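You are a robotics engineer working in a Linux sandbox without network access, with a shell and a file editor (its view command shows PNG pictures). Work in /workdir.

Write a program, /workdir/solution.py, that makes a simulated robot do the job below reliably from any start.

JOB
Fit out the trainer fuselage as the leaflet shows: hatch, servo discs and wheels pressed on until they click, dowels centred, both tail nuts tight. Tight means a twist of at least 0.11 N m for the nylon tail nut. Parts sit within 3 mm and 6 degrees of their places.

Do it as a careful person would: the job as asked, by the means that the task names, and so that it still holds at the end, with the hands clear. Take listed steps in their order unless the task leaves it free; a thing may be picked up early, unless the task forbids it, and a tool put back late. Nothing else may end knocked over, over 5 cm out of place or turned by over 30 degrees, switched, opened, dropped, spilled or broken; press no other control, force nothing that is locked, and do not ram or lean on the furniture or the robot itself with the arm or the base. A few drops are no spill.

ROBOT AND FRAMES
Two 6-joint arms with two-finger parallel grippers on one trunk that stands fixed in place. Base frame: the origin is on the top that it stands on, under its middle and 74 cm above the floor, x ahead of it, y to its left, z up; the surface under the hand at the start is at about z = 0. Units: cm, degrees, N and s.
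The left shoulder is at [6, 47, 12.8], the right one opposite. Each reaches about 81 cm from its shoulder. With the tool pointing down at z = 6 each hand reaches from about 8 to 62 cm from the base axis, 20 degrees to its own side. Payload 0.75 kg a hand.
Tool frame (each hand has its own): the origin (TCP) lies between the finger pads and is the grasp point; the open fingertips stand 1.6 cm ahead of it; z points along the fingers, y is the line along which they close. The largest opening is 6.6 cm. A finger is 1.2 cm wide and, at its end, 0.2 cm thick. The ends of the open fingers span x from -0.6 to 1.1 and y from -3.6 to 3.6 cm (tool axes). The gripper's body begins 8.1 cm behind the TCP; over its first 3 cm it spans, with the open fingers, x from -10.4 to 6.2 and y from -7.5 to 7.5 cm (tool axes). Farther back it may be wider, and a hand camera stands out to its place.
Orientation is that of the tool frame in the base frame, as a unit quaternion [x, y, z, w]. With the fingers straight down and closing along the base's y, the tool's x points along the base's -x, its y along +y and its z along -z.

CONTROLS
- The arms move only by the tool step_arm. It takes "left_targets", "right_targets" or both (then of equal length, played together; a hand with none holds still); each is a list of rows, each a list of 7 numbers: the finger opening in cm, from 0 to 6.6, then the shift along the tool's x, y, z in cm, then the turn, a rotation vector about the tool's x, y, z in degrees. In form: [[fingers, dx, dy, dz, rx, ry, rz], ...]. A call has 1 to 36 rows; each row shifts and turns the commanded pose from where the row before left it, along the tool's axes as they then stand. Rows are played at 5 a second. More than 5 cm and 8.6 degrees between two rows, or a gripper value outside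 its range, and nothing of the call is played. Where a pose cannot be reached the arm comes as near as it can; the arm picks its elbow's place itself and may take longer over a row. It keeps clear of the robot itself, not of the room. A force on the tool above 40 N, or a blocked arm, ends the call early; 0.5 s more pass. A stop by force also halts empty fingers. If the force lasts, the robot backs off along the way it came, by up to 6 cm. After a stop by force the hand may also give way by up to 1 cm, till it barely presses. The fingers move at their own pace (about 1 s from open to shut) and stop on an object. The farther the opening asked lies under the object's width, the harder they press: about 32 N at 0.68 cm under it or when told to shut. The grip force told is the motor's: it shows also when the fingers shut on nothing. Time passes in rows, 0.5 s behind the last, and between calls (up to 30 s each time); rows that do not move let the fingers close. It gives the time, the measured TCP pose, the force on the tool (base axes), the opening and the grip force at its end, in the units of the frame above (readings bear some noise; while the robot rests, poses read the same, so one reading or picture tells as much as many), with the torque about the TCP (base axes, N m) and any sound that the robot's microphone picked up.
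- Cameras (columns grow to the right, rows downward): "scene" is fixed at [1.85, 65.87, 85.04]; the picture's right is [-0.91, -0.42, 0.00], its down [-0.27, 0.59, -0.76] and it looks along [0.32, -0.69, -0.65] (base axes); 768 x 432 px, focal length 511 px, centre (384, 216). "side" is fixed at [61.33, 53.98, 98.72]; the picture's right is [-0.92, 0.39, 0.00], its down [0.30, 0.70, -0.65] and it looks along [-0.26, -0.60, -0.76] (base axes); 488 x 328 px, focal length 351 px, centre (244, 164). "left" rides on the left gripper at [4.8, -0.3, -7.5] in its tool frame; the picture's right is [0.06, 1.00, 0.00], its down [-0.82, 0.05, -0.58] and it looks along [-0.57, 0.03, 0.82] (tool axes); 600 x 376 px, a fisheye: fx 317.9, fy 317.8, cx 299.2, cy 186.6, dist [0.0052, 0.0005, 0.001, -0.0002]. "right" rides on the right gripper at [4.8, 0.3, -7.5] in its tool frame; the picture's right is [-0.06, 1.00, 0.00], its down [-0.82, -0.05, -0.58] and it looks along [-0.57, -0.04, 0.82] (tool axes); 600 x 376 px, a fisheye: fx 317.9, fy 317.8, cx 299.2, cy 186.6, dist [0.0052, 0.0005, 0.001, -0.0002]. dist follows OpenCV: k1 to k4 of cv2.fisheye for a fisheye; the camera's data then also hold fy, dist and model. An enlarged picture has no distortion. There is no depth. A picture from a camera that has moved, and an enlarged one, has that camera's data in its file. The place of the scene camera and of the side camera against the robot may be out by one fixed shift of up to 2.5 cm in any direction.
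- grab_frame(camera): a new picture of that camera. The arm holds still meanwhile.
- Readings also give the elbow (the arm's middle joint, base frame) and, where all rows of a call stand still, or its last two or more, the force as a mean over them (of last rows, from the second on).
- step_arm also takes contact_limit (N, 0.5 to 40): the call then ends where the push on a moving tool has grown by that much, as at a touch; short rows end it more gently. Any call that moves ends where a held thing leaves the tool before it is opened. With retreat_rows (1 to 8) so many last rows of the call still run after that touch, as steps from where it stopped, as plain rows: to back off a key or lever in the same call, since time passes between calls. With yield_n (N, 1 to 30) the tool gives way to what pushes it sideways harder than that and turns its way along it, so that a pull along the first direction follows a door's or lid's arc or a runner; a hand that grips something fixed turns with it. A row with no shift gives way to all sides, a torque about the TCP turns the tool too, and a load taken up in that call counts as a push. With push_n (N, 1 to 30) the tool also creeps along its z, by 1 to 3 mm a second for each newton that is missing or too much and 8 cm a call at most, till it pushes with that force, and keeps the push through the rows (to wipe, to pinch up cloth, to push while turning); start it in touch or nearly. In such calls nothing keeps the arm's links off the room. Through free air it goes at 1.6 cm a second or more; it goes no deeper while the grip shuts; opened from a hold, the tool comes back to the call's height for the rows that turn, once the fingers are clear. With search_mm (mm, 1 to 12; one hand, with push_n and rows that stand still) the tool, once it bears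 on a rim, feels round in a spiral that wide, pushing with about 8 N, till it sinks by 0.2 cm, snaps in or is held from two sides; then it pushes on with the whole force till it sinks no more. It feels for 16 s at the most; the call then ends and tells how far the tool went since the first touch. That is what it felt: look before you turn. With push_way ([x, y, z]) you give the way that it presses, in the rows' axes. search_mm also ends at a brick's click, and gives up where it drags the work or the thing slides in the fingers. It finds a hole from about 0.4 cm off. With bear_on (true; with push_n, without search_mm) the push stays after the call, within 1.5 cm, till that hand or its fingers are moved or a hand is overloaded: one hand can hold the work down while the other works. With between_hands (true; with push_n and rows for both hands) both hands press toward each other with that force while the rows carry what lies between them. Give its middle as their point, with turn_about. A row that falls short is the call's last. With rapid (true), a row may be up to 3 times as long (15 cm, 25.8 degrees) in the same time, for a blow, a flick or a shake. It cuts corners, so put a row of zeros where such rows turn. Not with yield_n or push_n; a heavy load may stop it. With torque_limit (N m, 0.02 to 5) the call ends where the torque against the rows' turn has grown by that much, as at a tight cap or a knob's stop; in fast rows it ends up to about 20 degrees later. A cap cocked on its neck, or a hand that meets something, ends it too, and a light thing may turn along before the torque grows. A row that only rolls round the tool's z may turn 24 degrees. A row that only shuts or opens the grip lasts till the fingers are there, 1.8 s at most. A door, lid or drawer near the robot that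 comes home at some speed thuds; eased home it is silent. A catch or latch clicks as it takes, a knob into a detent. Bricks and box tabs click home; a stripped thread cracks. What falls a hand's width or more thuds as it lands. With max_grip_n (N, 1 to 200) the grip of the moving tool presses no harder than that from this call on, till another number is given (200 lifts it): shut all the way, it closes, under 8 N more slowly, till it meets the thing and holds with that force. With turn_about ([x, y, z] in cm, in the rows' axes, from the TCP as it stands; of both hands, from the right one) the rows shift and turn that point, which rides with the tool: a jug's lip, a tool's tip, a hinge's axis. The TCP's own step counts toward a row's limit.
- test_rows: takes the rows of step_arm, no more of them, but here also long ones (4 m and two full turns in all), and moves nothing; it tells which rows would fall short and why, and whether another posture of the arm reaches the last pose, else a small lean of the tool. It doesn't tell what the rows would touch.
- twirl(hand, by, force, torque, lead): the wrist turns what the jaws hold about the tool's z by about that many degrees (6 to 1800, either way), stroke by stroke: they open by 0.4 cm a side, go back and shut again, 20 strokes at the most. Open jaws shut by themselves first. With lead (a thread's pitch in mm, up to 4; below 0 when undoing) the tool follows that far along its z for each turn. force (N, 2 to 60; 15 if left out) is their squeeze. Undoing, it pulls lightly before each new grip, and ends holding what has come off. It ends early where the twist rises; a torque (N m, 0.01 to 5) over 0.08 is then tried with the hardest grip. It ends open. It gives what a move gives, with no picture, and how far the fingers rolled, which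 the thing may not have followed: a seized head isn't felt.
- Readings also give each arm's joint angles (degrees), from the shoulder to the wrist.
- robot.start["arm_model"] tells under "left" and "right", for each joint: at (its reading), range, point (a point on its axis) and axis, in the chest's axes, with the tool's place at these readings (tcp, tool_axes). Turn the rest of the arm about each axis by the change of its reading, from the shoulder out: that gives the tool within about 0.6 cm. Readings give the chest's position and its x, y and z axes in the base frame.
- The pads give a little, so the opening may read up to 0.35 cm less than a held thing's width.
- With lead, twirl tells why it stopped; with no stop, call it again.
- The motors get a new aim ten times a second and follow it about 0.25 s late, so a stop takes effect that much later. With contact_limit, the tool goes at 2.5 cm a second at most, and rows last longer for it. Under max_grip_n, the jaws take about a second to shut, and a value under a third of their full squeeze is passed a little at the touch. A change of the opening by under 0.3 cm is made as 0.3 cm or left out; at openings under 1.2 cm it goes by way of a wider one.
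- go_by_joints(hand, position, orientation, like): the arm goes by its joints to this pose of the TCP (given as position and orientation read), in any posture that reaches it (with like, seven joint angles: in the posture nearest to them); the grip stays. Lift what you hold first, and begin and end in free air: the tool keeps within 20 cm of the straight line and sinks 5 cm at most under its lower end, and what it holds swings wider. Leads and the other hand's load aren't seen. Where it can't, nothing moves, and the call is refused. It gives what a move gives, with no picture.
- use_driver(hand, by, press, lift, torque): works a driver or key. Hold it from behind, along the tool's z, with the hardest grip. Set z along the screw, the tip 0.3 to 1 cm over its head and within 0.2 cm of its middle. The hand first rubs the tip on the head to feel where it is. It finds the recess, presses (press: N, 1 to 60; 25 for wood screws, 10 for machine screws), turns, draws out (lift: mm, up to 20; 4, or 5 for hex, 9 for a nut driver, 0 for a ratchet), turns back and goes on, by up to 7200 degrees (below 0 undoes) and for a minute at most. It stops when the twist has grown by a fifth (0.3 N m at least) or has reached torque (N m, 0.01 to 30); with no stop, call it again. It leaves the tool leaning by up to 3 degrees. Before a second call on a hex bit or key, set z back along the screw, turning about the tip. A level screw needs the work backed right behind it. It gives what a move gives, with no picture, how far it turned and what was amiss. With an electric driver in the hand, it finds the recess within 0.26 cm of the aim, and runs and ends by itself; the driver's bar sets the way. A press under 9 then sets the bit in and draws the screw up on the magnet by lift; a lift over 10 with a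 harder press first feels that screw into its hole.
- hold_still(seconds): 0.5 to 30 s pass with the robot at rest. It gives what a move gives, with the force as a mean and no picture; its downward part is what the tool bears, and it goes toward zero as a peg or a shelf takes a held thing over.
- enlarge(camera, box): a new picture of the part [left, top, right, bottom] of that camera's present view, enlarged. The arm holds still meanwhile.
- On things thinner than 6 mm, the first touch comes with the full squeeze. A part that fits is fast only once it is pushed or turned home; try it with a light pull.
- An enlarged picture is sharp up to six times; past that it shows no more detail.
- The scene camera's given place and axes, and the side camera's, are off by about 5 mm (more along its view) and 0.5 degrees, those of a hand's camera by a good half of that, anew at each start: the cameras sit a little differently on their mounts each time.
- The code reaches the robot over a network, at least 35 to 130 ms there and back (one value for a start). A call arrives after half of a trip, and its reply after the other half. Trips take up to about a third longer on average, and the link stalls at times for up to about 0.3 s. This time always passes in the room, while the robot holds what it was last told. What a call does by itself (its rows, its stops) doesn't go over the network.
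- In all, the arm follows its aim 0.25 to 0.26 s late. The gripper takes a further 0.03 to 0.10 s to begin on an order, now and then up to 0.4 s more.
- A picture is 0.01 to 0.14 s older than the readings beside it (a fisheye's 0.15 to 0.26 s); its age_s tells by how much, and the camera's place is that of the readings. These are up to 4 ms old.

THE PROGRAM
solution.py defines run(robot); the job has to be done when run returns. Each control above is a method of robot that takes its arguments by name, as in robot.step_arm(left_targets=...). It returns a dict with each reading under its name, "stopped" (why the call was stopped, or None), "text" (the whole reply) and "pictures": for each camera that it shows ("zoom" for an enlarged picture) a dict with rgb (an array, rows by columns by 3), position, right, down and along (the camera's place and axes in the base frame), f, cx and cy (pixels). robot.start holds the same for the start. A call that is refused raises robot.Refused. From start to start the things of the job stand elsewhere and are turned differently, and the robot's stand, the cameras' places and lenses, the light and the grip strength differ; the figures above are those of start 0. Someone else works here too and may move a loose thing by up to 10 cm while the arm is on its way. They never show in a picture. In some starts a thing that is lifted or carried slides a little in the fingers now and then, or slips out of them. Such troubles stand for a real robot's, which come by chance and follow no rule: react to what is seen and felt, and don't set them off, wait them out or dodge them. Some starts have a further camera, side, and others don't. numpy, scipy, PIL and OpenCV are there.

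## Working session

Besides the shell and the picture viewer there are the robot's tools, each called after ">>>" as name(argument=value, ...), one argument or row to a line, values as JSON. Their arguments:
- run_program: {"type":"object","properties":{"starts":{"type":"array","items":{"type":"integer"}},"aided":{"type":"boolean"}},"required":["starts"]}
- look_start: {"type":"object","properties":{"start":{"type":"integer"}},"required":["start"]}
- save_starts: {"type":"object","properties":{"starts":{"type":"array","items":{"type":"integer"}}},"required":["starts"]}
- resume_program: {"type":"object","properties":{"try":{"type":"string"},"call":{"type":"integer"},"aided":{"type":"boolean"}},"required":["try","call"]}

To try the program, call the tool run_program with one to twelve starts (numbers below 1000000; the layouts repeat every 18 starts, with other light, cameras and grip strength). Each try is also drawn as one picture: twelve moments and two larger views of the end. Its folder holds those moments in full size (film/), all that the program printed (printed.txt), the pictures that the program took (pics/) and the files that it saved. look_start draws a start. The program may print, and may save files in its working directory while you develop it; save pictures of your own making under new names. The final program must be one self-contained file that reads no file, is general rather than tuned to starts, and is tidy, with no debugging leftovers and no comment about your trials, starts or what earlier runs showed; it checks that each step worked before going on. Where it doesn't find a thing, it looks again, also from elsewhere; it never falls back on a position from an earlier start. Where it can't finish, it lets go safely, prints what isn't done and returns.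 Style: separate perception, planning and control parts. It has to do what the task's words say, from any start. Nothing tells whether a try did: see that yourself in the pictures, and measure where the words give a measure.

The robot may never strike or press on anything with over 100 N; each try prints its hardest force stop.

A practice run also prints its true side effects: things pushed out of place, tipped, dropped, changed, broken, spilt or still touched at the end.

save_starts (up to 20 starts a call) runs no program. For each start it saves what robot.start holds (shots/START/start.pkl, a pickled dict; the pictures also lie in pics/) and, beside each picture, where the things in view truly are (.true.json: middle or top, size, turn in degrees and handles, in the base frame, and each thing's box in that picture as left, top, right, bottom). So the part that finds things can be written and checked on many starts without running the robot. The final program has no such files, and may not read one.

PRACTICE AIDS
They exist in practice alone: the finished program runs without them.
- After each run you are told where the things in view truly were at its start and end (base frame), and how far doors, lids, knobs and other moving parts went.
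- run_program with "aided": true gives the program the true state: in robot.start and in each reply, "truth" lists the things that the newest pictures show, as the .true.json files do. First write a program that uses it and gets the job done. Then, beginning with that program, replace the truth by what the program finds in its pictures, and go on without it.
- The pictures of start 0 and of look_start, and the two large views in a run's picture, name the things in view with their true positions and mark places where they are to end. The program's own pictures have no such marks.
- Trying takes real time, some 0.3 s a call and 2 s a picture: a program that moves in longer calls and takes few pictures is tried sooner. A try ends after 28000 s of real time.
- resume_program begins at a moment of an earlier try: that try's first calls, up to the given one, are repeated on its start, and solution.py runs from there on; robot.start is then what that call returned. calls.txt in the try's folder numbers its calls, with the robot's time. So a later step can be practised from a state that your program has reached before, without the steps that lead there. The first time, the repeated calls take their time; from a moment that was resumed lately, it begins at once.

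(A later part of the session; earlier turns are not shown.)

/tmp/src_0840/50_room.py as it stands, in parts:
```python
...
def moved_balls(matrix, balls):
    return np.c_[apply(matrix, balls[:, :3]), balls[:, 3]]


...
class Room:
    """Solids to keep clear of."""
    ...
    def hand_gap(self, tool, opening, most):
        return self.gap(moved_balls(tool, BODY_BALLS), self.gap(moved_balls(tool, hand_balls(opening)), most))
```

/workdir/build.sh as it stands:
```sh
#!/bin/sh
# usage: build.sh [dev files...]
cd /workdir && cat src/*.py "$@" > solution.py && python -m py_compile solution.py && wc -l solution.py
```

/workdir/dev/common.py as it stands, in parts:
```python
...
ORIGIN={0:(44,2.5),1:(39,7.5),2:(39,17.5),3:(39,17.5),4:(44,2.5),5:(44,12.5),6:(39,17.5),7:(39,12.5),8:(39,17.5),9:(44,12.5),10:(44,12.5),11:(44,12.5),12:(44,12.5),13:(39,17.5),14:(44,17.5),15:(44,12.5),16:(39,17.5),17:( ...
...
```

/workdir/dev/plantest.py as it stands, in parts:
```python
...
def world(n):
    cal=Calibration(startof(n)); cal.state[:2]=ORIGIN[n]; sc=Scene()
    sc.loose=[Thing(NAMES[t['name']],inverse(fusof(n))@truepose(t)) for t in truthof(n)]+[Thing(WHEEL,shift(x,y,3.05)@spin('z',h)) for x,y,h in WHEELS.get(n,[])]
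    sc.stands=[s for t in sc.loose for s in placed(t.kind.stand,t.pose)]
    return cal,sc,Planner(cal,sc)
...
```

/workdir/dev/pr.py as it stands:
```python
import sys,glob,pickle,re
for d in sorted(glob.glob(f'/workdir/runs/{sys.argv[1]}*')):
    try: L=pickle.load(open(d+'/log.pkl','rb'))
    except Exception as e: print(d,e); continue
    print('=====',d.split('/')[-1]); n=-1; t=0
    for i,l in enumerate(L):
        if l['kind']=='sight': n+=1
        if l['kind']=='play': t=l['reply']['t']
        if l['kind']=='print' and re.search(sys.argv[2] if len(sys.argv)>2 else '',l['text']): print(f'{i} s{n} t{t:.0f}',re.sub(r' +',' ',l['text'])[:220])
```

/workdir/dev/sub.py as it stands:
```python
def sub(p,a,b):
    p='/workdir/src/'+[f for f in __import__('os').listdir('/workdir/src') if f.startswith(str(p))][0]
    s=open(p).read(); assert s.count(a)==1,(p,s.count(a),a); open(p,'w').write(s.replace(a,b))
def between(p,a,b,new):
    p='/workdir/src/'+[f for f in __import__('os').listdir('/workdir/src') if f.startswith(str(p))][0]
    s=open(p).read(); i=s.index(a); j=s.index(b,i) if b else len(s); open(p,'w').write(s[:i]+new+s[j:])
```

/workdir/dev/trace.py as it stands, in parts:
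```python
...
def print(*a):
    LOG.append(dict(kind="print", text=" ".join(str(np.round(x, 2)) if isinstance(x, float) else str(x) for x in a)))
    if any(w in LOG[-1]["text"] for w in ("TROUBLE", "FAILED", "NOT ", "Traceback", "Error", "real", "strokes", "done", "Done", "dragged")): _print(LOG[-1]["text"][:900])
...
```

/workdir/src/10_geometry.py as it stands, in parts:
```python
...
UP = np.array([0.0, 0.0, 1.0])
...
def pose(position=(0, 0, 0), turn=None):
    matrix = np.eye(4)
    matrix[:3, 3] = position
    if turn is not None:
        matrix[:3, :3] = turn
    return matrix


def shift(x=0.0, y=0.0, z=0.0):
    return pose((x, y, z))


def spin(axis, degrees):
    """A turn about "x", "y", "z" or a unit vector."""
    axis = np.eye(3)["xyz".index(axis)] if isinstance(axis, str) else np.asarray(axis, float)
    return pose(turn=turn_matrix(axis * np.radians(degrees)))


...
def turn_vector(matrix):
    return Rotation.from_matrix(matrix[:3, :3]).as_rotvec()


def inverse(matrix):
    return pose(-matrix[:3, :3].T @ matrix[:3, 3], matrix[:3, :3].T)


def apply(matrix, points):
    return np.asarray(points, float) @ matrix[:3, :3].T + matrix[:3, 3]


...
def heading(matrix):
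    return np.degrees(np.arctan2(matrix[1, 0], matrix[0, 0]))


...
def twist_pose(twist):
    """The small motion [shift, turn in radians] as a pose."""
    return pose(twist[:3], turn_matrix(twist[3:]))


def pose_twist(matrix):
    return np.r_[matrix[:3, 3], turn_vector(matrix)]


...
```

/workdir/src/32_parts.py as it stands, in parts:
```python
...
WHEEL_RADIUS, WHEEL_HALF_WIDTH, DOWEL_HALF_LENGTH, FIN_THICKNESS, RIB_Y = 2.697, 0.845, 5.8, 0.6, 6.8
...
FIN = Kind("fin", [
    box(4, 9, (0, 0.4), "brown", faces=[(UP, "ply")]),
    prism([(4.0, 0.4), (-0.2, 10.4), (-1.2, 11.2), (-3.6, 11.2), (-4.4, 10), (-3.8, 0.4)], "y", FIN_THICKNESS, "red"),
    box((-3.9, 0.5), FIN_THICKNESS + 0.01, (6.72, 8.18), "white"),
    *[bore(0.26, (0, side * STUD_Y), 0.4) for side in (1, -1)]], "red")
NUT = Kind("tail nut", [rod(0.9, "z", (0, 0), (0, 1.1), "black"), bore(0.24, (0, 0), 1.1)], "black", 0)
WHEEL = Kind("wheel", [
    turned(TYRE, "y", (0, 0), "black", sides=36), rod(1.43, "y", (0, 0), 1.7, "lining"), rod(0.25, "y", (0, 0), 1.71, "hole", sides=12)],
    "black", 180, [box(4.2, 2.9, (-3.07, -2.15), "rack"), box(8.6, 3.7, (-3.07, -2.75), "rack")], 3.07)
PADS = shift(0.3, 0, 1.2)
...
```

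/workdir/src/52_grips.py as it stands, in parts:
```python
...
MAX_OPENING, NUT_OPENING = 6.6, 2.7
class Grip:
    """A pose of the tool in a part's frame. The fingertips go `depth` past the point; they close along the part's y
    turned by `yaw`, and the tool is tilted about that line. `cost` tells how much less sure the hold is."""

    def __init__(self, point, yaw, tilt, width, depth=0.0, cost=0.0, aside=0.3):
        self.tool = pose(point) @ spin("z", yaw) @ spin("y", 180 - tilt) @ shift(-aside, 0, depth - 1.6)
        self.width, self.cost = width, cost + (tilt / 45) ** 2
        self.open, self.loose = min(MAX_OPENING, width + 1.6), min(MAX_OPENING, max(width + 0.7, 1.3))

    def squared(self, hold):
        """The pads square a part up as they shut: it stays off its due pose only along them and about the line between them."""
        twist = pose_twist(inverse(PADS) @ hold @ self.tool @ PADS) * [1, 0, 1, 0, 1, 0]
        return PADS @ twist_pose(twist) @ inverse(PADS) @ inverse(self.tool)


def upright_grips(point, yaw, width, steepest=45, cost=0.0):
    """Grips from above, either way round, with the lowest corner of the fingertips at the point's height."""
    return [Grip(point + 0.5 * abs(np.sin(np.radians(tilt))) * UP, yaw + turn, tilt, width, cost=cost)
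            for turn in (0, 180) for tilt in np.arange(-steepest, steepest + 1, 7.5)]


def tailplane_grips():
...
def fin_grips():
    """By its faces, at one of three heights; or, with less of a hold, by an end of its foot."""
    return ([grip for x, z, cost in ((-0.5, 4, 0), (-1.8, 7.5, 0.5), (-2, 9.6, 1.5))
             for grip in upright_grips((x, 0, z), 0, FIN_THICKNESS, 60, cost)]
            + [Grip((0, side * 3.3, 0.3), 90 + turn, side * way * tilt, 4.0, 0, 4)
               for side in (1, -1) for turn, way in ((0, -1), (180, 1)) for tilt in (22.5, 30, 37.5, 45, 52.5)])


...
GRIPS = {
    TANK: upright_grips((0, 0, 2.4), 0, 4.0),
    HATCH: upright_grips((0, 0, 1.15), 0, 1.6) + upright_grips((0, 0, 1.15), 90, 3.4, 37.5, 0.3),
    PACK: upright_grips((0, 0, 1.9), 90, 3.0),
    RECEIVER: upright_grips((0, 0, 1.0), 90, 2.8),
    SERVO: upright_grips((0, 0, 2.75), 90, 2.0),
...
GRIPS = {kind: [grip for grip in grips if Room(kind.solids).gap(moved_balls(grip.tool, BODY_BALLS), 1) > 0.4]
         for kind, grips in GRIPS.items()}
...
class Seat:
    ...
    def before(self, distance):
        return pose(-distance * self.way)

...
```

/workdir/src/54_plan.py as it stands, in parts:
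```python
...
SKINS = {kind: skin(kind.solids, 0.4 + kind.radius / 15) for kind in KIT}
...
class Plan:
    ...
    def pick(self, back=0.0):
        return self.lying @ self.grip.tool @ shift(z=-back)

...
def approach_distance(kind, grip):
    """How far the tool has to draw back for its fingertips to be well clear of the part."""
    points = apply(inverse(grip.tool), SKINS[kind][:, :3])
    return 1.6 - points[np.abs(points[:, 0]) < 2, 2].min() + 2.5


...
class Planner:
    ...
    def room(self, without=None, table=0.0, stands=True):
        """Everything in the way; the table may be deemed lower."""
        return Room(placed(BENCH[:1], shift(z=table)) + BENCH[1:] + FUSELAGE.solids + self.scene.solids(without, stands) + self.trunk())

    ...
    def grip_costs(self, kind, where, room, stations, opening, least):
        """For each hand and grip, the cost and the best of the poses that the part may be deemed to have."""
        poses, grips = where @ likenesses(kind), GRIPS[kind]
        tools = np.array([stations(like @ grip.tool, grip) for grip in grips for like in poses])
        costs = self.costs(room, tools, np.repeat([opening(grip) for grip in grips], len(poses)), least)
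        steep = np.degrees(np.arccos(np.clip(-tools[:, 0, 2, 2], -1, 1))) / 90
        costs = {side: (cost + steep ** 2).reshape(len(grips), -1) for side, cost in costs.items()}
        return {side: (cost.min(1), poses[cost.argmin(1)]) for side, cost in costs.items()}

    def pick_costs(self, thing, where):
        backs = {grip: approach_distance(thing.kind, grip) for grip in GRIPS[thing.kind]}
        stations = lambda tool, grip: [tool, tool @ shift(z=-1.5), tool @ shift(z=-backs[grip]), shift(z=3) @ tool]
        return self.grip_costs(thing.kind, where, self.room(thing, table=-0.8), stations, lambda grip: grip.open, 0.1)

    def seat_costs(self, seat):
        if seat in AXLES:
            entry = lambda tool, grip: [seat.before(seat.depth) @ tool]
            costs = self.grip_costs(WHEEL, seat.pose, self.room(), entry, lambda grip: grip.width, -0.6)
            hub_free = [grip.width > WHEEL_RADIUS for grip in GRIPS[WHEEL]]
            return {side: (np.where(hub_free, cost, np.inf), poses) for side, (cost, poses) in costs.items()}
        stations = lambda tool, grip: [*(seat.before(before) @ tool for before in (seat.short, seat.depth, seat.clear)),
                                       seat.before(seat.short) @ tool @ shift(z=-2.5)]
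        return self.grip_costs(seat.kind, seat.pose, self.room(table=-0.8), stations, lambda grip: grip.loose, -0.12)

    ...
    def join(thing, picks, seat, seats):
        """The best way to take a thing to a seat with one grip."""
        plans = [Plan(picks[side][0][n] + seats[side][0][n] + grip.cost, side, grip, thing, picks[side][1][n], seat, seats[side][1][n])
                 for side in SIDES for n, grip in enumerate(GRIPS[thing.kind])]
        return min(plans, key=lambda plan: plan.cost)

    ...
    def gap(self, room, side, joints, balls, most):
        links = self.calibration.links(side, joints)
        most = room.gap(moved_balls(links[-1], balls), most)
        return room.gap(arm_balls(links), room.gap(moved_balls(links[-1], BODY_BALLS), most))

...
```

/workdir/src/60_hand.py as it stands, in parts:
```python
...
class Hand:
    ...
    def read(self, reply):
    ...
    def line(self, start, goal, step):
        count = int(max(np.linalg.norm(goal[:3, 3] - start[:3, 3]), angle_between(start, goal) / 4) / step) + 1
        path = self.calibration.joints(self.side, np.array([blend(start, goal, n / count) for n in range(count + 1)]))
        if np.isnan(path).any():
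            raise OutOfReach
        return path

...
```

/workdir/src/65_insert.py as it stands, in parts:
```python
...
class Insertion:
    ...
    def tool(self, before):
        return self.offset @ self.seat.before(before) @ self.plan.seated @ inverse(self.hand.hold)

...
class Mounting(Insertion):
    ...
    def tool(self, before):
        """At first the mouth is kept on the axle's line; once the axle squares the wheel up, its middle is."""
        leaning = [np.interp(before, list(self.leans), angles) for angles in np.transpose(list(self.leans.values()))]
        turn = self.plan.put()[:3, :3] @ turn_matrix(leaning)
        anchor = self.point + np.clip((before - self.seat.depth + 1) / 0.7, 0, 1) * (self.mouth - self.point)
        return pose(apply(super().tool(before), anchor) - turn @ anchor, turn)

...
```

```bash
cd /workdir && cat > /tmp/fin2.py <<'EOF'
exec(open('/workdir/dev/plantest.py').read().split("if __name__")[0])
rng=np.random.default_rng(int(sys.argv[1]))
for n in range(int(sys.argv[1]),18,2):
    cal,sc,pl=world(n)
    fin=[t for t in sc.loose if t.kind is FIN][0]
    sc.loose=[t for t in sc.loose if t.kind in (FIN,NUT,WHEEL)]
    p0=fin.pose.copy(); out=[]
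    for k in range(7):
        for _ in range(50):
            a,d=rng.uniform(0,6.28),rng.uniform(5,10)*(k>0)
            fin.pose=shift(d*np.cos(a),d*np.sin(a))@p0
            if k==0 or pl.room(fin,table=-9).gap(moved_balls(fin.pose,SKINS[FIN]),1)>0.5 and fin.pose[0,3]<24: break
        pc=pl.pick_costs(fin,fin.pose)
        c=pc['left'][0]+[g.cost for g in GRIPS[FIN]]; i=c.argmin(); g=GRIPS[FIN][i]
        out.append(f"({fin.pose[0,3]:.0f},{fin.pose[1,3]:.0f}) {c[i]:.1f}"+('F' if g.width>1 else 'z%.0f'%g.tool[2,3]))
    print(n,ORIGIN[n],round(heading(p0)),' | '.join(out),flush=True)
EOF
(python /tmp/fin2.py 0 > /tmp/o0 & python /tmp/fin2.py 1 > /tmp/o1; wait; cat /tmp/o0 /tmp/o1); python dev/show.py 030_start0 p 21 22 23 24 25
```

```text
0 (44, 2.5) -32 (15,-17) 4.3F | (20,-16) 4.9F | (8,-23) 6.8F | (6,-20) infz5 | (17,-22) 4.5F | (18,-21) 4.4F | (14,-23) 4.8F
2 (39, 17.5) 10 (7,-10) 1.3z5 | (5,-4) 9.3F | (13,-9) 0.0z6 | (3,-18) 0.8z9 | (2,-15) 0.1z6 | (17,-11) 0.0z6 | (4,-18) 0.8z9
4 (44, 2.5) -21 (6,-17) infz5 | (12,-11) 2.1z5 | (-0,-18) infz5 | (-3,-16) infz5 | (12,-20) 4.6F | (0,-20) infz5 | (1,-21) infz5
6 (39, 17.5) 37 (9,-14) 0.6z9 | (10,-6) 1.2z6 | (16,-10) 0.0z6 | (10,-21) 0.1z6 | (12,-18) 0.0z6 | (6,-10) 0.7z9 | (0,-12) 0.5z9
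8 (39, 17.5) -3 (20,-4) 0.0z6 | (15,-1) 0.0z6 | (18,4) 0.0z6 | (23,5) 0.0z6 | (17,-0) 0.0z6 | (14,-11) 0.0z6 | (13,-4) 0.0z6
10 (44, 12.5) -25 (12,-0) 0.1z6 | (19,-2) 0.0z6 | (12,-8) 0.0z6 | (4,4) 6.1F | (18,6) 0.0z6 | (21,-4) 0.0z6 | (21,1) 0.0z6
12 (44, 12.5) -1 (14,-11) 0.0z6 | (20,-3) 0.0z6 | (22,-17) 2.1z6 | (8,-10) 0.3z6 | (18,-20) 4.3F | (14,-3) 0.0z6 | (5,-8) 2.1z11
14 (44, 17.5) 7 (9,-12) 0.3z6 | (5,-15) 0.9z5 | (8,-17) 0.5z6 | (9,-19) 1.4z5 | (13,-14) 0.1z6 | (11,-16) 0.3z6 | (5,-6) 1.5z11
16 (39, 17.5) 21 (13,-9) 0.0z6 | (13,-2) 0.1z6 | (18,-13) 0.0z6 | (18,-4) 0.0z6 | (7,-13) 1.6z11 | (16,-16) 0.0z6 | (12,-2) 0.3z6
1 (39, 7.5) 4 (10,-18) 0.4z6 | (16,-10) 0.0z6 | (8,-11) 0.6z5 | (13,-24) 4.3F | (5,-20) 1.3z5 | (6,-10) 2.0z5 | (8,-11) 0.6z5
3 (39, 17.5) 34 (20,1) 0.0z6 | (22,7) 0.0z6 | (20,-5) 0.0z6 | (14,-1) 0.0z6 | (14,0) 0.0z6 | (13,-5) 0.0z6 | (12,-5) 0.0z6
5 (44, 12.5) -3 (13,-14) 0.2z6 | (8,-12) 0.3z6 | (7,-21) 6.6F | (8,-17) 2.1z5 | (17,-20) 4.3F | (5,-14) 1.5z5 | (19,-7) 0.0z6
7 (39, 12.5) 14 (6,-13) 1.8z11 | (11,-20) 0.2z6 | (11,-18) 0.1z6 | (5,-8) 1.5z11 | (0,-20) 1.3z6 | (9,-18) 0.1z6 | (9,-22) 0.6z6
9 (44, 12.5) -21 (18,-16) 4.7F | (23,-20) 6.2F | (13,-18) 4.3F | (13,-24) 4.5F | (22,-24) 4.3F | (14,-21) 4.3F | (18,-22) 4.3F
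11 (44, 12.5) 2 (10,-10) 0.1z6 | (13,-15) 0.4z6 | (5,-6) 1.7z11 | (8,-16) 0.8z5 | (6,-7) 2.2z5 | (16,-5) 0.0z6 | (6,-16) 1.2z5
13 (39, 17.5) 4 (12,-16) 0.0z6 | (15,-22) 0.8z6 | (6,-18) 0.4z6 | (18,-16) 0.0z6 | (12,-11) 0.0z6 | (12,-7) 0.0z6 | (10,-21) 0.4z6
15 (44, 12.5) 6 (11,-17) 0.7z5 | (8,-23) 5.6F | (4,-22) 6.4F | (10,-24) 5.0F | (5,-15) 1.1z5 | (16,-13) 0.0z6 | (10,-11) 0.1z6
17 (44, 12.5) 21 (9,-14) 0.3z6 | (18,-15) 0.1z6 | (12,-22) 1.6z5 | (1,-19) 2.4z9 | (6,-21) 1.5z5 | (16,-10) 0.0z6 | (11,-8) 0.1z6
```

View /workdir/v/a.png

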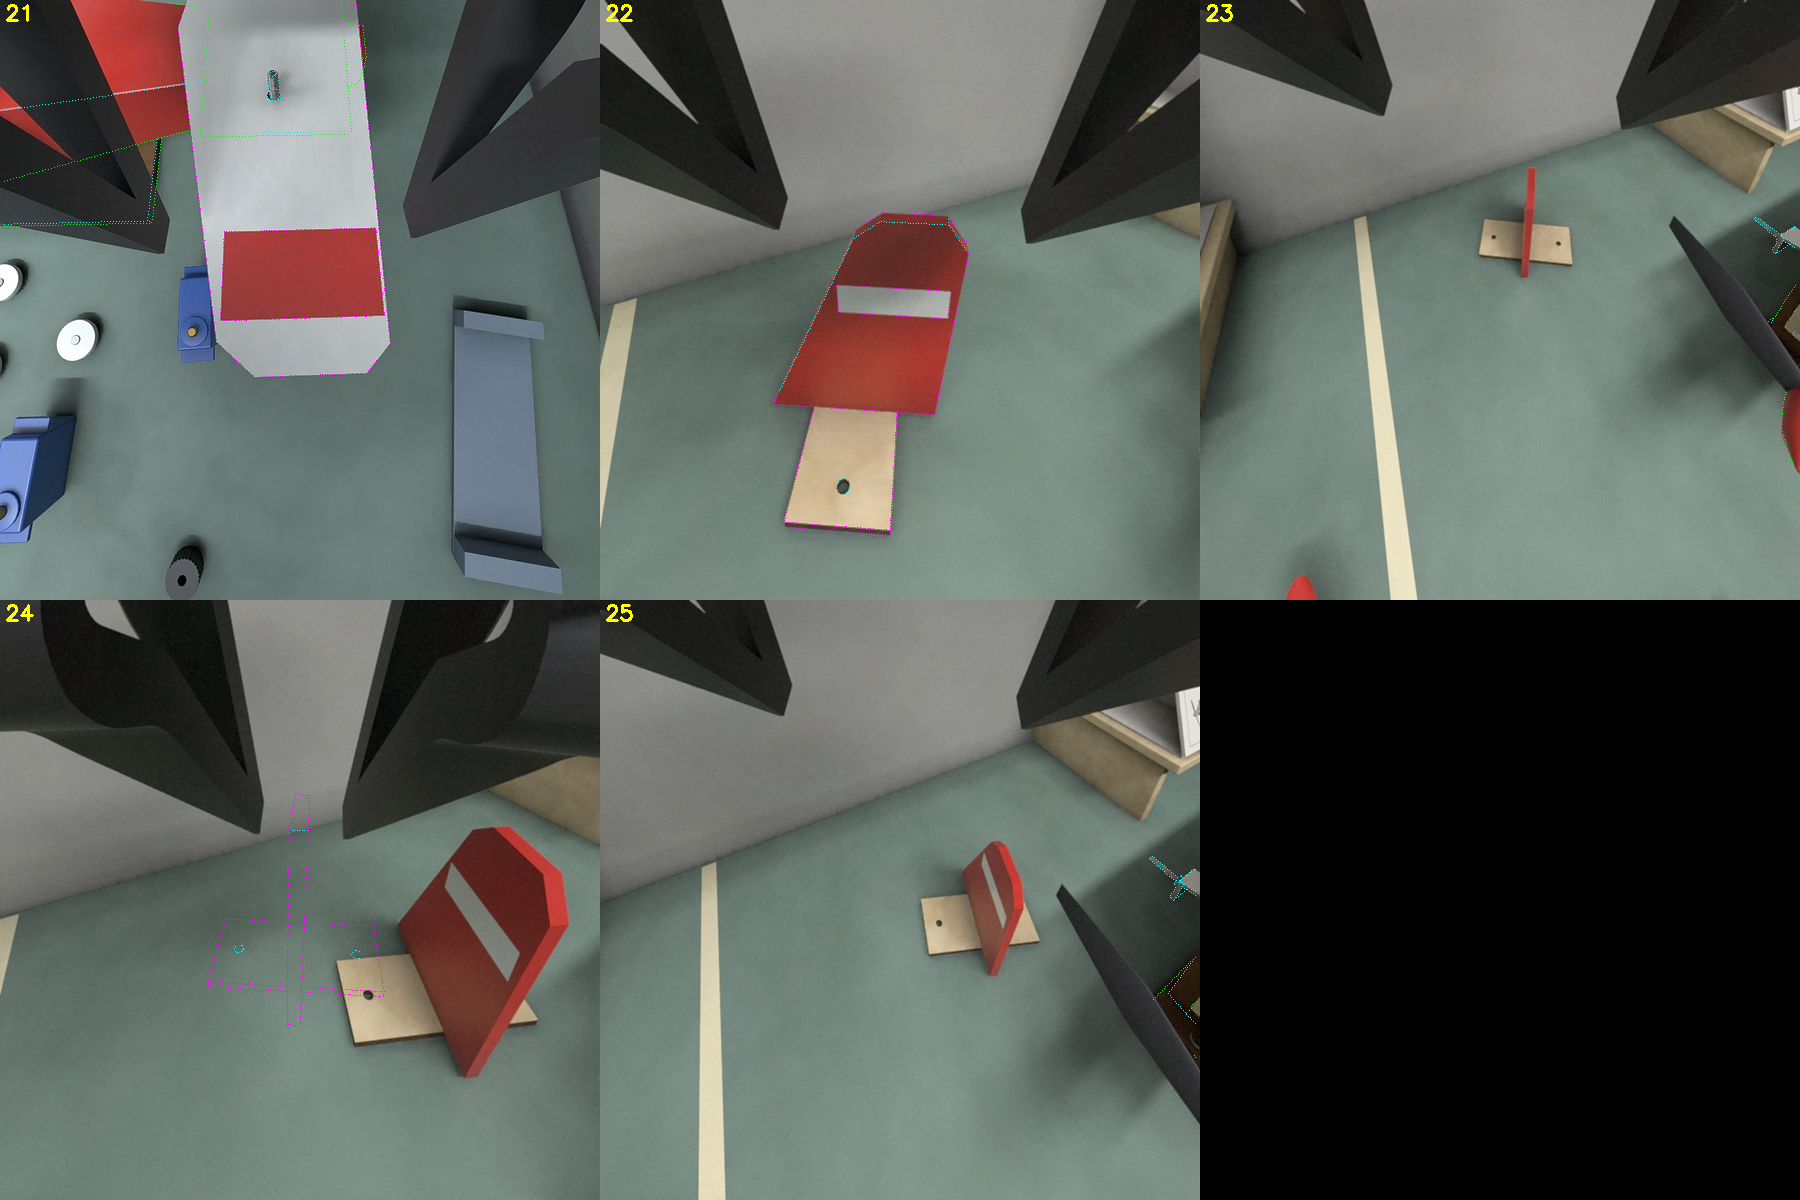

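```bash
cd /workdir && cat > /tmp/e2.py <<'EOF'
exec(open('/workdir/dev/sub.py').read())
sub(52,'''    turned by `yaw`, and the tool is tilted about that line. `cost` tells how much less sure the hold is."""

    def __init__(self, point, yaw, tilt, width, depth=0.0, cost=0.0, aside=0.3):
        self.tool = pose(point) @ spin("z", yaw) @ spin("y", 180 - tilt) @ shift(-aside, 0, depth - 1.6)
        self.width, self.cost = width, cost + (tilt / 45) ** 2
        self.open, self.loose = min(MAX_OPENING, width + 1.6), min(MAX_OPENING, max(width + 0.7, 1.3))

    def squared(self, hold):
        """The pads square a part up as they shut: it stays off its due pose only along them and about the line between them."""
        twist = pose_twist(inverse(PADS) @ hold @ self.tool @ PADS) * [1, 0, 1, 0, 1, 0]
        return PADS @ twist_pose(twist) @ inverse(PADS) @ inverse(self.tool)


def upright_grips(point, yaw, width, steepest=45, cost=0.0):
    """Grips from above, either way round, with the lowest corner of the fingertips at the point's height."""
    return [Grip(point + 0.5 * abs(np.sin(np.radians(tilt))) * UP, yaw + turn, tilt, width, cost=cost)
''','''    turned by `yaw`, and the tool is tilted about that line. `cost` tells how much less sure the hold is.
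    With a `skew` the open fingers come at the part that many degrees off, and swing it round as they shut."""

    def __init__(self, point, yaw, tilt, width, depth=0.0, cost=0.0, skew=0):
        self.tool, self.onset = (pose(point) @ spin("z", yaw + turn) @ spin("y", 180 - tilt) @ shift(-0.3, 0, depth - 1.6)
                                 for turn in (0, skew))
        self.width, self.cost = width, cost + (tilt / 45) ** 2 + (skew / 20) ** 2
        self.open, self.loose = min(MAX_OPENING, width + 1.6 + abs(skew) / 9), min(MAX_OPENING, max(width + 0.7, 1.3))

    def squared(self, hold):
        """The pads square a part up as they shut: it stays off its due pose only along them and about the line between them."""
        twist = pose_twist(inverse(PADS) @ hold @ self.onset @ PADS) * [1, 0, 1, 0, 1, 0]
        return PADS @ twist_pose(twist) @ inverse(PADS) @ inverse(self.tool)


def upright_grips(point, yaw, width, steepest=45, cost=0.0, skew=0):
    """Grips from above, either way round, with the lowest corner of the fingertips at the point's height."""
    return [Grip(point + 0.5 * abs(np.sin(np.radians(tilt))) * UP, yaw + turn, tilt, width, 0, cost, skew)
''')
sub(52,'''    return ([grip for x, z, cost in ((-0.5, 4, 0), (-1.8, 7.5, 0.5), (-2, 9.6, 1.5))
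             for grip in upright_grips((x, 0, z), 0, FIN_THICKNESS, 60, cost)]
''','''    faces = [(-0.5, 4, 0, 0), (-1.8, 7.5, 0.5, 0), *((-2, 9.3, 1, skew) for skew in (0, -22, 22, -40, 40))]
    return ([grip for x, z, cost, skew in faces for grip in upright_grips((x, 0, z), 0, FIN_THICKNESS, 60, cost, skew)]
''')
sub(54,'return self.lying @ self.grip.tool @ shift(z=-back)','return self.lying @ self.grip.onset @ shift(z=-back)')
sub(54,'points = apply(inverse(grip.tool), SKINS[kind][:, :3])','points = apply(inverse(grip.onset), SKINS[kind][:, :3])')
sub(54,'tools = np.array([stations(like @ grip.tool, grip) for grip in grips for like in poses])','tools = np.array([stations(like, grip) for grip in grips for like in poses])')
sub(54,'stations = lambda tool, grip: [tool, tool @ shift(z=-1.5), tool @ shift(z=-backs[grip]), shift(z=3) @ tool]',
 '''stations = lambda like, grip: [*(like @ grip.onset @ shift(z=-back) for back in (0, 1.5, backs[grip])),
                                       shift(z=3) @ like @ grip.onset]''')
sub(54,'entry = lambda tool, grip: [seat.before(seat.depth) @ tool]','entry = lambda like, grip: [seat.before(seat.depth) @ like @ grip.tool]')
sub(54,'''stations = lambda tool, grip: [*(seat.before(before) @ tool for before in (seat.short, seat.depth, seat.clear)),
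                                       seat.before(seat.short) @ tool @ shift(z=-2.5)]''','''stations = lambda like, grip: [*(seat.before(before) @ like @ grip.tool for before in (seat.short, seat.depth, seat.clear)),
                                       seat.before(seat.short) @ like @ grip.tool @ shift(z=-2.5)]''')
EOF
grep -n "aside" src/*.py | grep -v "short, aside\|aside <\|aside)" ; python /tmp/e2.py && ./build.sh dev/trace.py && cat > /tmp/g1.py <<'EOF'
exec(open('/workdir/dev/common.py').read())
R=Room(FIN.solids)
for g in GRIPS[FIN]:
    sk=round(np.degrees(turn_vector(g.onset@inverse(g.tool))[2]))
    if sk>0: print(sk, round(np.degrees(np.arcsin(g.tool[0,2]))), g.open, round(min(R.hand_gap(g.onset@shift(z=-b),g.open,3) for b in np.arange(0,5,0.3)),2), round(approach_distance(FIN,g),1))
EOF
python /tmp/g1.py | awk 'NR%2' | column -c 200
sed -i "s/+('F' if g.width>1 else 'z%.0f'%g.tool\[2,3\]))/+('F' if g.width>1 else 'z%.0f'%g.tool[2,3]+'s%.0f'%angle_between(g.tool,g.onset)))/" /tmp/fin2.py
(python /tmp/fin2.py 0 > /tmp/o0 & python /tmp/fin2.py 1 > /tmp/o1; wait; cat /tmp/o0 /tmp/o1)
```

```text
src/52_grips.py:13:    def __init__(self, point, yaw, tilt, width, depth=0.0, cost=0.0, aside=0.3):
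src/52_grips.py:14:        self.tool = pose(point) @ spin("z", yaw) @ spin("y", 180 - tilt) @ shift(-aside, 0, depth - 1.6)
2454 solution.py
0 (44, 2.5) -32 (15,-17) 4.3F | (20,-16) 2.9z11s22 | (8,-23) 6.8F | (6,-20) 9.4z10s40 | (17,-22) 4.5F | (18,-21) 4.4F | (14,-23) 4.8F
2 (39, 17.5) 10 (7,-10) 1.3z5s0 | (5,-4) 9.3F | (13,-9) 0.0z6s0 | (3,-18) 0.8z9s0 | (2,-15) 0.1z6s0 | (17,-11) 0.0z6s0 | (4,-18) 0.8z9s0
4 (44, 2.5) -21 (6,-17) 6.3z10s22 | (12,-11) 2.1z5s0 | (-0,-18) 10.3z10s40 | (-3,-16) infz5s0 | (12,-20) 4.6F | (0,-20) infz5s0 | (1,-21) infz5s0
6 (39, 17.5) 37 (9,-14) 0.6z9s0 | (10,-6) 1.2z6s0 | (16,-10) 0.0z6s0 | (10,-21) 0.1z6s0 | (12,-18) 0.0z6s0 | (6,-10) 0.7z9s0 | (0,-12) 0.5z9s0
8 (39, 17.5) -3 (20,-4) 0.0z6s0 | (15,-1) 0.0z6s0 | (18,4) 0.0z6s0 | (23,5) 0.0z6s0 | (17,-0) 0.0z6s0 | (14,-11) 0.0z6s0 | (13,-4) 0.0z6s0
10 (44, 12.5) -25 (12,-0) 0.1z6s0 | (19,-2) 0.0z6s0 | (12,-8) 0.0z6s0 | (4,4) 6.1F | (18,6) 0.0z6s0 | (21,-4) 0.0z6s0 | (21,1) 0.0z6s0
12 (44, 12.5) -1 (14,-11) 0.0z6s0 | (20,-3) 0.0z6s0 | (22,-17) 2.1z6s0 | (8,-10) 0.3z6s0 | (18,-20) 3.0z11s22 | (14,-3) 0.0z6s0 | (5,-8) 1.7z11s0
14 (44, 17.5) 7 (9,-12) 0.3z6s0 | (5,-15) 0.9z5s0 | (8,-17) 0.5z6s0 | (9,-19) 1.4z5s0 | (13,-14) 0.1z6s0 | (11,-16) 0.3z6s0 | (5,-6) 1.0z11s0
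16 (39, 17.5) 21 (13,-9) 0.0z6s0 | (13,-2) 0.1z6s0 | (18,-13) 0.0z6s0 | (18,-4) 0.0z6s0 | (7,-13) 1.1z11s0 | (16,-16) 0.0z6s0 | (12,-2) 0.3z6s0
1 (39, 7.5) 4 (10,-18) 0.4z6s0 | (16,-10) 0.0z6s0 | (8,-11) 0.6z5s0 | (13,-24) 3.1z11s22 | (5,-20) 1.3z5s0 | (6,-10) 2.0z5s0 | (8,-11) 0.6z5s0
3 (39, 17.5) 34 (20,1) 0.0z6s0 | (22,7) 0.0z6s0 | (20,-5) 0.0z6s0 | (14,-1) 0.0z6s0 | (14,0) 0.0z6s0 | (13,-5) 0.0z6s0 | (12,-5) 0.0z6s0
5 (44, 12.5) -3 (13,-14) 0.2z6s0 | (8,-12) 0.3z6s0 | (7,-21) 3.7z11s22 | (8,-17) 2.1z5s0 | (17,-20) 3.1z11s22 | (5,-14) 1.5z5s0 | (19,-7) 0.0z6s0
7 (39, 12.5) 14 (6,-13) 1.3z11s0 | (11,-20) 0.2z6s0 | (11,-18) 0.1z6s0 | (5,-8) 1.0z11s0 | (0,-20) 1.3z6s0 | (9,-18) 0.1z6s0 | (9,-22) 0.6z6s0
9 (44, 12.5) -21 (18,-16) 2.5z11s22 | (23,-20) 2.8z11s22 | (13,-18) 4.3z11s22 | (13,-24) 4.5F | (22,-24) 4.3F | (14,-21) 4.3F | (18,-22) 4.3F
11 (44, 12.5) 2 (10,-10) 0.1z6s0 | (13,-15) 0.4z6s0 | (5,-6) 1.4z11s0 | (8,-16) 0.8z5s0 | (6,-7) 2.2z5s0 | (16,-5) 0.0z6s0 | (6,-16) 1.2z5s0
13 (39, 17.5) 4 (12,-16) 0.0z6s0 | (15,-22) 0.8z6s0 | (6,-18) 0.4z6s0 | (18,-16) 0.0z6s0 | (12,-11) 0.0z6s0 | (12,-7) 0.0z6s0 | (10,-21) 0.4z6s0
15 (44, 12.5) 6 (11,-17) 0.7z5s0 | (8,-23) 3.9z11s22 | (4,-22) 3.8z11s22 | (10,-24) 3.8z11s22 | (5,-15) 1.1z5s0 | (16,-13) 0.0z6s0 | (10,-11) 0.1z6s0
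17 (44, 12.5) 21 (9,-14) 0.3z6s0 | (18,-15) 0.1z6s0 | (12,-22) 1.6z5s0 | (1,-19) 2.4z9s0 | (6,-21) 1.5z5s0 | (16,-10) 0.0z6s0 | (11,-8) 0.1z6s0bash: column: command not found
```

```bash
cd /workdir && python /tmp/g1.py | awk 'NR%2' | paste - - - - ; python dev/pr.py 030_start7 'dowel|thread|stuck|wiggled' | cut -c1-200; python dev/pr.py 030_start10 'dowel|thread|stuck|wiggled' | cut -c1-200; python dev/pr.py 030_start12 'dowel|thread|stuck|wiggled' | cut -c1-200
```

```text
22 -60 4.644444444444445 1.07 4.3	22 -45 4.644444444444445 1.1 4.2	22 -30 4.644444444444445 1.18 4.3	22 -15 4.644444444444445 1.35 4.3
22 0 4.644444444444445 1.54 4.4	22 15 4.644444444444445 1.34 4.6	22 30 4.644444444444445 1.19 4.7	22 45 4.644444444444445 1.13 4.7
22 60 4.644444444444445 1.13 4.6	22 52 4.644444444444445 1.13 4.7	22 38 4.644444444444445 1.17 4.7	22 22 4.644444444444445 1.28 4.7
22 7 4.644444444444445 1.45 4.5	22 -7 4.644444444444445 1.45 4.4	22 -23 4.644444444444445 1.24 4.3	22 -38 4.644444444444445 1.1 4.3
22 -53 4.644444444444445 1.04 4.2	40 -60 6.6 1.24 4.1	40 -45 6.6 1.33 4.2	40 -30 6.6 1.39 4.2
40 -15 6.6 1.47 4.3	40 0 6.6 1.59 4.4	40 15 6.6 1.59 4.6	40 30 6.6 1.51 4.6
40 45 6.6 1.51 4.6	40 60 6.6 1.51 4.5	40 52 6.6 1.51 4.5	40 38 6.6 1.51 4.6
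40 22 6.6 1.57 4.6	40 7 6.6 1.67 4.5	40 -7 6.6 1.54 4.4	40 -23 6.6 1.37 4.3
40 -38 6.6 1.33 4.2	40 -53 6.6 1.27 4.1		
===== 030_start7
56 s11 t97 dowel grip miss [-0.02 -0.12 -0. ] width -0.16 tilt 19.98 right 33.2
87 s15 t102 front dowel try 0 miss [ 0.02 -0.18 -0.04]
91 s15 t113 wiggled [-0.17 -1.34 0.14]
105 s17 t123 thread 0 [-0.02 -0.62 -0.11]
108 s17 t126 front dowel short 0.06 
114 s18 t129 front dowel seen 0.59 short, aside 0.27 0.02 angle 0.19
115 s18 t129 front dowel NOT SEATED
120 s19 t132 front dowel seen 0.55 short, aside 0.27 0.03 angle 0.41
132 s19 t137 dowel grip miss [-0.12 -0.09 -0.74] width -0.3 tilt 9.6 right 32.9
134 s19 t138 front dowel short 0.02 
140 s20 t140 front dowel seen 0.5 short, aside 0.0 0.05 angle 0.44
141 s20 t140 front dowel done at 39.9 140.1
157 s21 t149 dowel grip miss [-0.06 -0.16 -0.05] width -0.16 tilt 19.74 right 33.3
179 s24 t156 rear dowel try 0 miss [ 0.02 -0.22 0.02]
194 s26 t172 thread 0 [ 0. -0.73 0.03]
197 s26 t174 rear dowel short -0.05 
203 s27 t177 rear dowel seen 0.64 short, aside -0.1 0.02 angle 0.28
204 s27 t177 rear dowel done at 39.9 177.1
258 s32 t230 stuck 1.87 0.37 0.4
261 s32 t234 stuck 0.4 -0.05 0.18
330 s38 t285 stuck 0.39 -0.05 0.34
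===== 030_start10
56 s11 t97 dowel grip miss [ 0.11 -0.03 0.07] width -0.17 tilt 20.2 right 32.9
96 s16 t103 front dowel try 0 miss [-0.05 -0.13 0.01]
112 s18 t125 thread 0 [ 0.06 -0.32 -0.15]
135 s18 t133 front dowel short 0.05 
141 s19 t138 front dowel seen 0.55 short, aside 0.36 0.03 angle 0.31
142 s19 t138 front dowel NOT SEATED
147 s20 t141 front dowel seen 0.6 short, aside 0.35 0.01 angle 0.24
159 s20 t146 dowel grip miss [-0.02 -0.1 -0.12] width -0.17 tilt 20.05 right 33.1
161 s20 t147 front dowel short 0.04 
167 s21 t150 front dowel seen 0.59 short, aside 0.05 0.02 angle 0.3
168 s21 t150 front dowel done at 40.9 149.7
184 s22 t159 dowel grip miss [ 0.29 -0.2 0.28] width -0.13 tilt 20.66 right 32.2
205 s25 t165 rear dowel try 0 miss [-0.01 -0.09 -0.09]
220 s27 t181 thread 0 [ 0.04 -0.2 -0.16]
229 s27 t186 rear dowel short 0.05 
235 s28 t189 rear dowel seen 0.6 short, aside 0.25 0.03 angle 0.36
236 s28 t189 rear dowel NOT SEATED
241 s29 t191 rear dowel seen 0.62 short, aside 0.27 0.02 angle 0.18
253 s29 t196 dowel grip miss [-0.05 -0.08 -0.03] width -0.13 tilt 10.25 right 33.0
255 s29 t197 rear dowel short 0.04 
261 s30 t200 rear dowel seen 0.62 short, aside 0.09 0.02 angle 0.15
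262 s30 t200 rear dowel done at 40.9 199.6
328 s36 t255 wiggled [0.03 0.87 0.06]
335 s37 t261 stuck 1.32 -0.05 0.21
398 s42 t312 wiggled [ 0.11 -0.93 -0.08]
405 s43 t317 stuck 1.21 -0.05 0.28
408 s43 t320 stuck 0.28 -0.05 0.28
===== 030_start12
56 s11 t101 dowel grip miss [-0.02 0.03 -0.04] width -0.14 tilt 20.0 right 32.7
77 s14 t106 front dowel try 0 miss [-0.13 -0.16 -0.04]
89 s15 t120 stuck 5.14 3.64 3.24
94 s16 t123 thread 0 [ 0.04 -0.29 -0.12]
116 s16 t130 front dowel short 0.09 
122 s17 t136 front dowel seen 0.54 short, aside 0.34 0.03 angle 0.53
123 s17 t136 front dowel NOT SEATED
128 s18 t138 front dowel seen 0.54 short, aside 0.64 0.11 angle 0.45
140 s18 t144 dowel grip miss [ 0.06 -0.04 0.01] width -0.14 tilt 20.22 right 33.3
142 s18 t145 front dowel short -0.02 
148 s19 t147 front dowel seen 0.55 short, aside -0.29 0.03 angle 0.45
149 s19 t147 front dowel NOT SEATED
154 s20 t148 front dowel seen 0.52 short, aside -0.33 0.04 angle 0.5
166 s20 t154 dowel grip miss [-0.08 0.01 -0.24] width -0.17 tilt 19.45 right 33.3
175 s20 t154 front dowel short 0.06 
181 s21 t159 front dowel seen 0.56 short, aside 0.1 0.03 angle 0.4
182 s21 t159 front dowel done at 44.3 159.2
198 s22 t168 dowel grip miss [-0.2 0.05 -0.22] width -0.14 tilt 19.54 right 33.5
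220 s25 t175 rear dowel try 0 miss [ 0.05 -0.11 0.01]
236 s27 t191 thread 0 [-0.02 -0.52 -0.06]
239 s27 t193 rear dowel short 0.05 
245 s28 t196 rear dowel seen 0.59 short, aside 0.21 0.02 angle 0.36
246 s28 t196 rear dowel NOT SEATED
251 s29 t198 rear dowel seen 0.6 short, aside 0.17 0.02 angle 0.38
263 s29 t204 dowel grip miss [-0.02 -0.04 -0.08] width -0.14 tilt 9.58 right 33.4
265 s29 t205 rear dowel short 0.05 
271 s30 t207 rear dowel seen 0.6 short, aside 0.07 0.01 angle 0.31
272 s30 t207 rear dowel done at 44.3 207.4
342 s37 t265 stuck 1.82 0.32 0.43
345 s37 t269 stuck 0.43 -0.05 0.39
415 s43 t320 wiggled [ 0.02 -0.77 0. ]
```

```bash
cd /workdir && echo "TIME_LIMIT = 4200" > dev/full.py && ./build.sh dev/trace.py dev/full.py
```

```text
2455 solution.py
```

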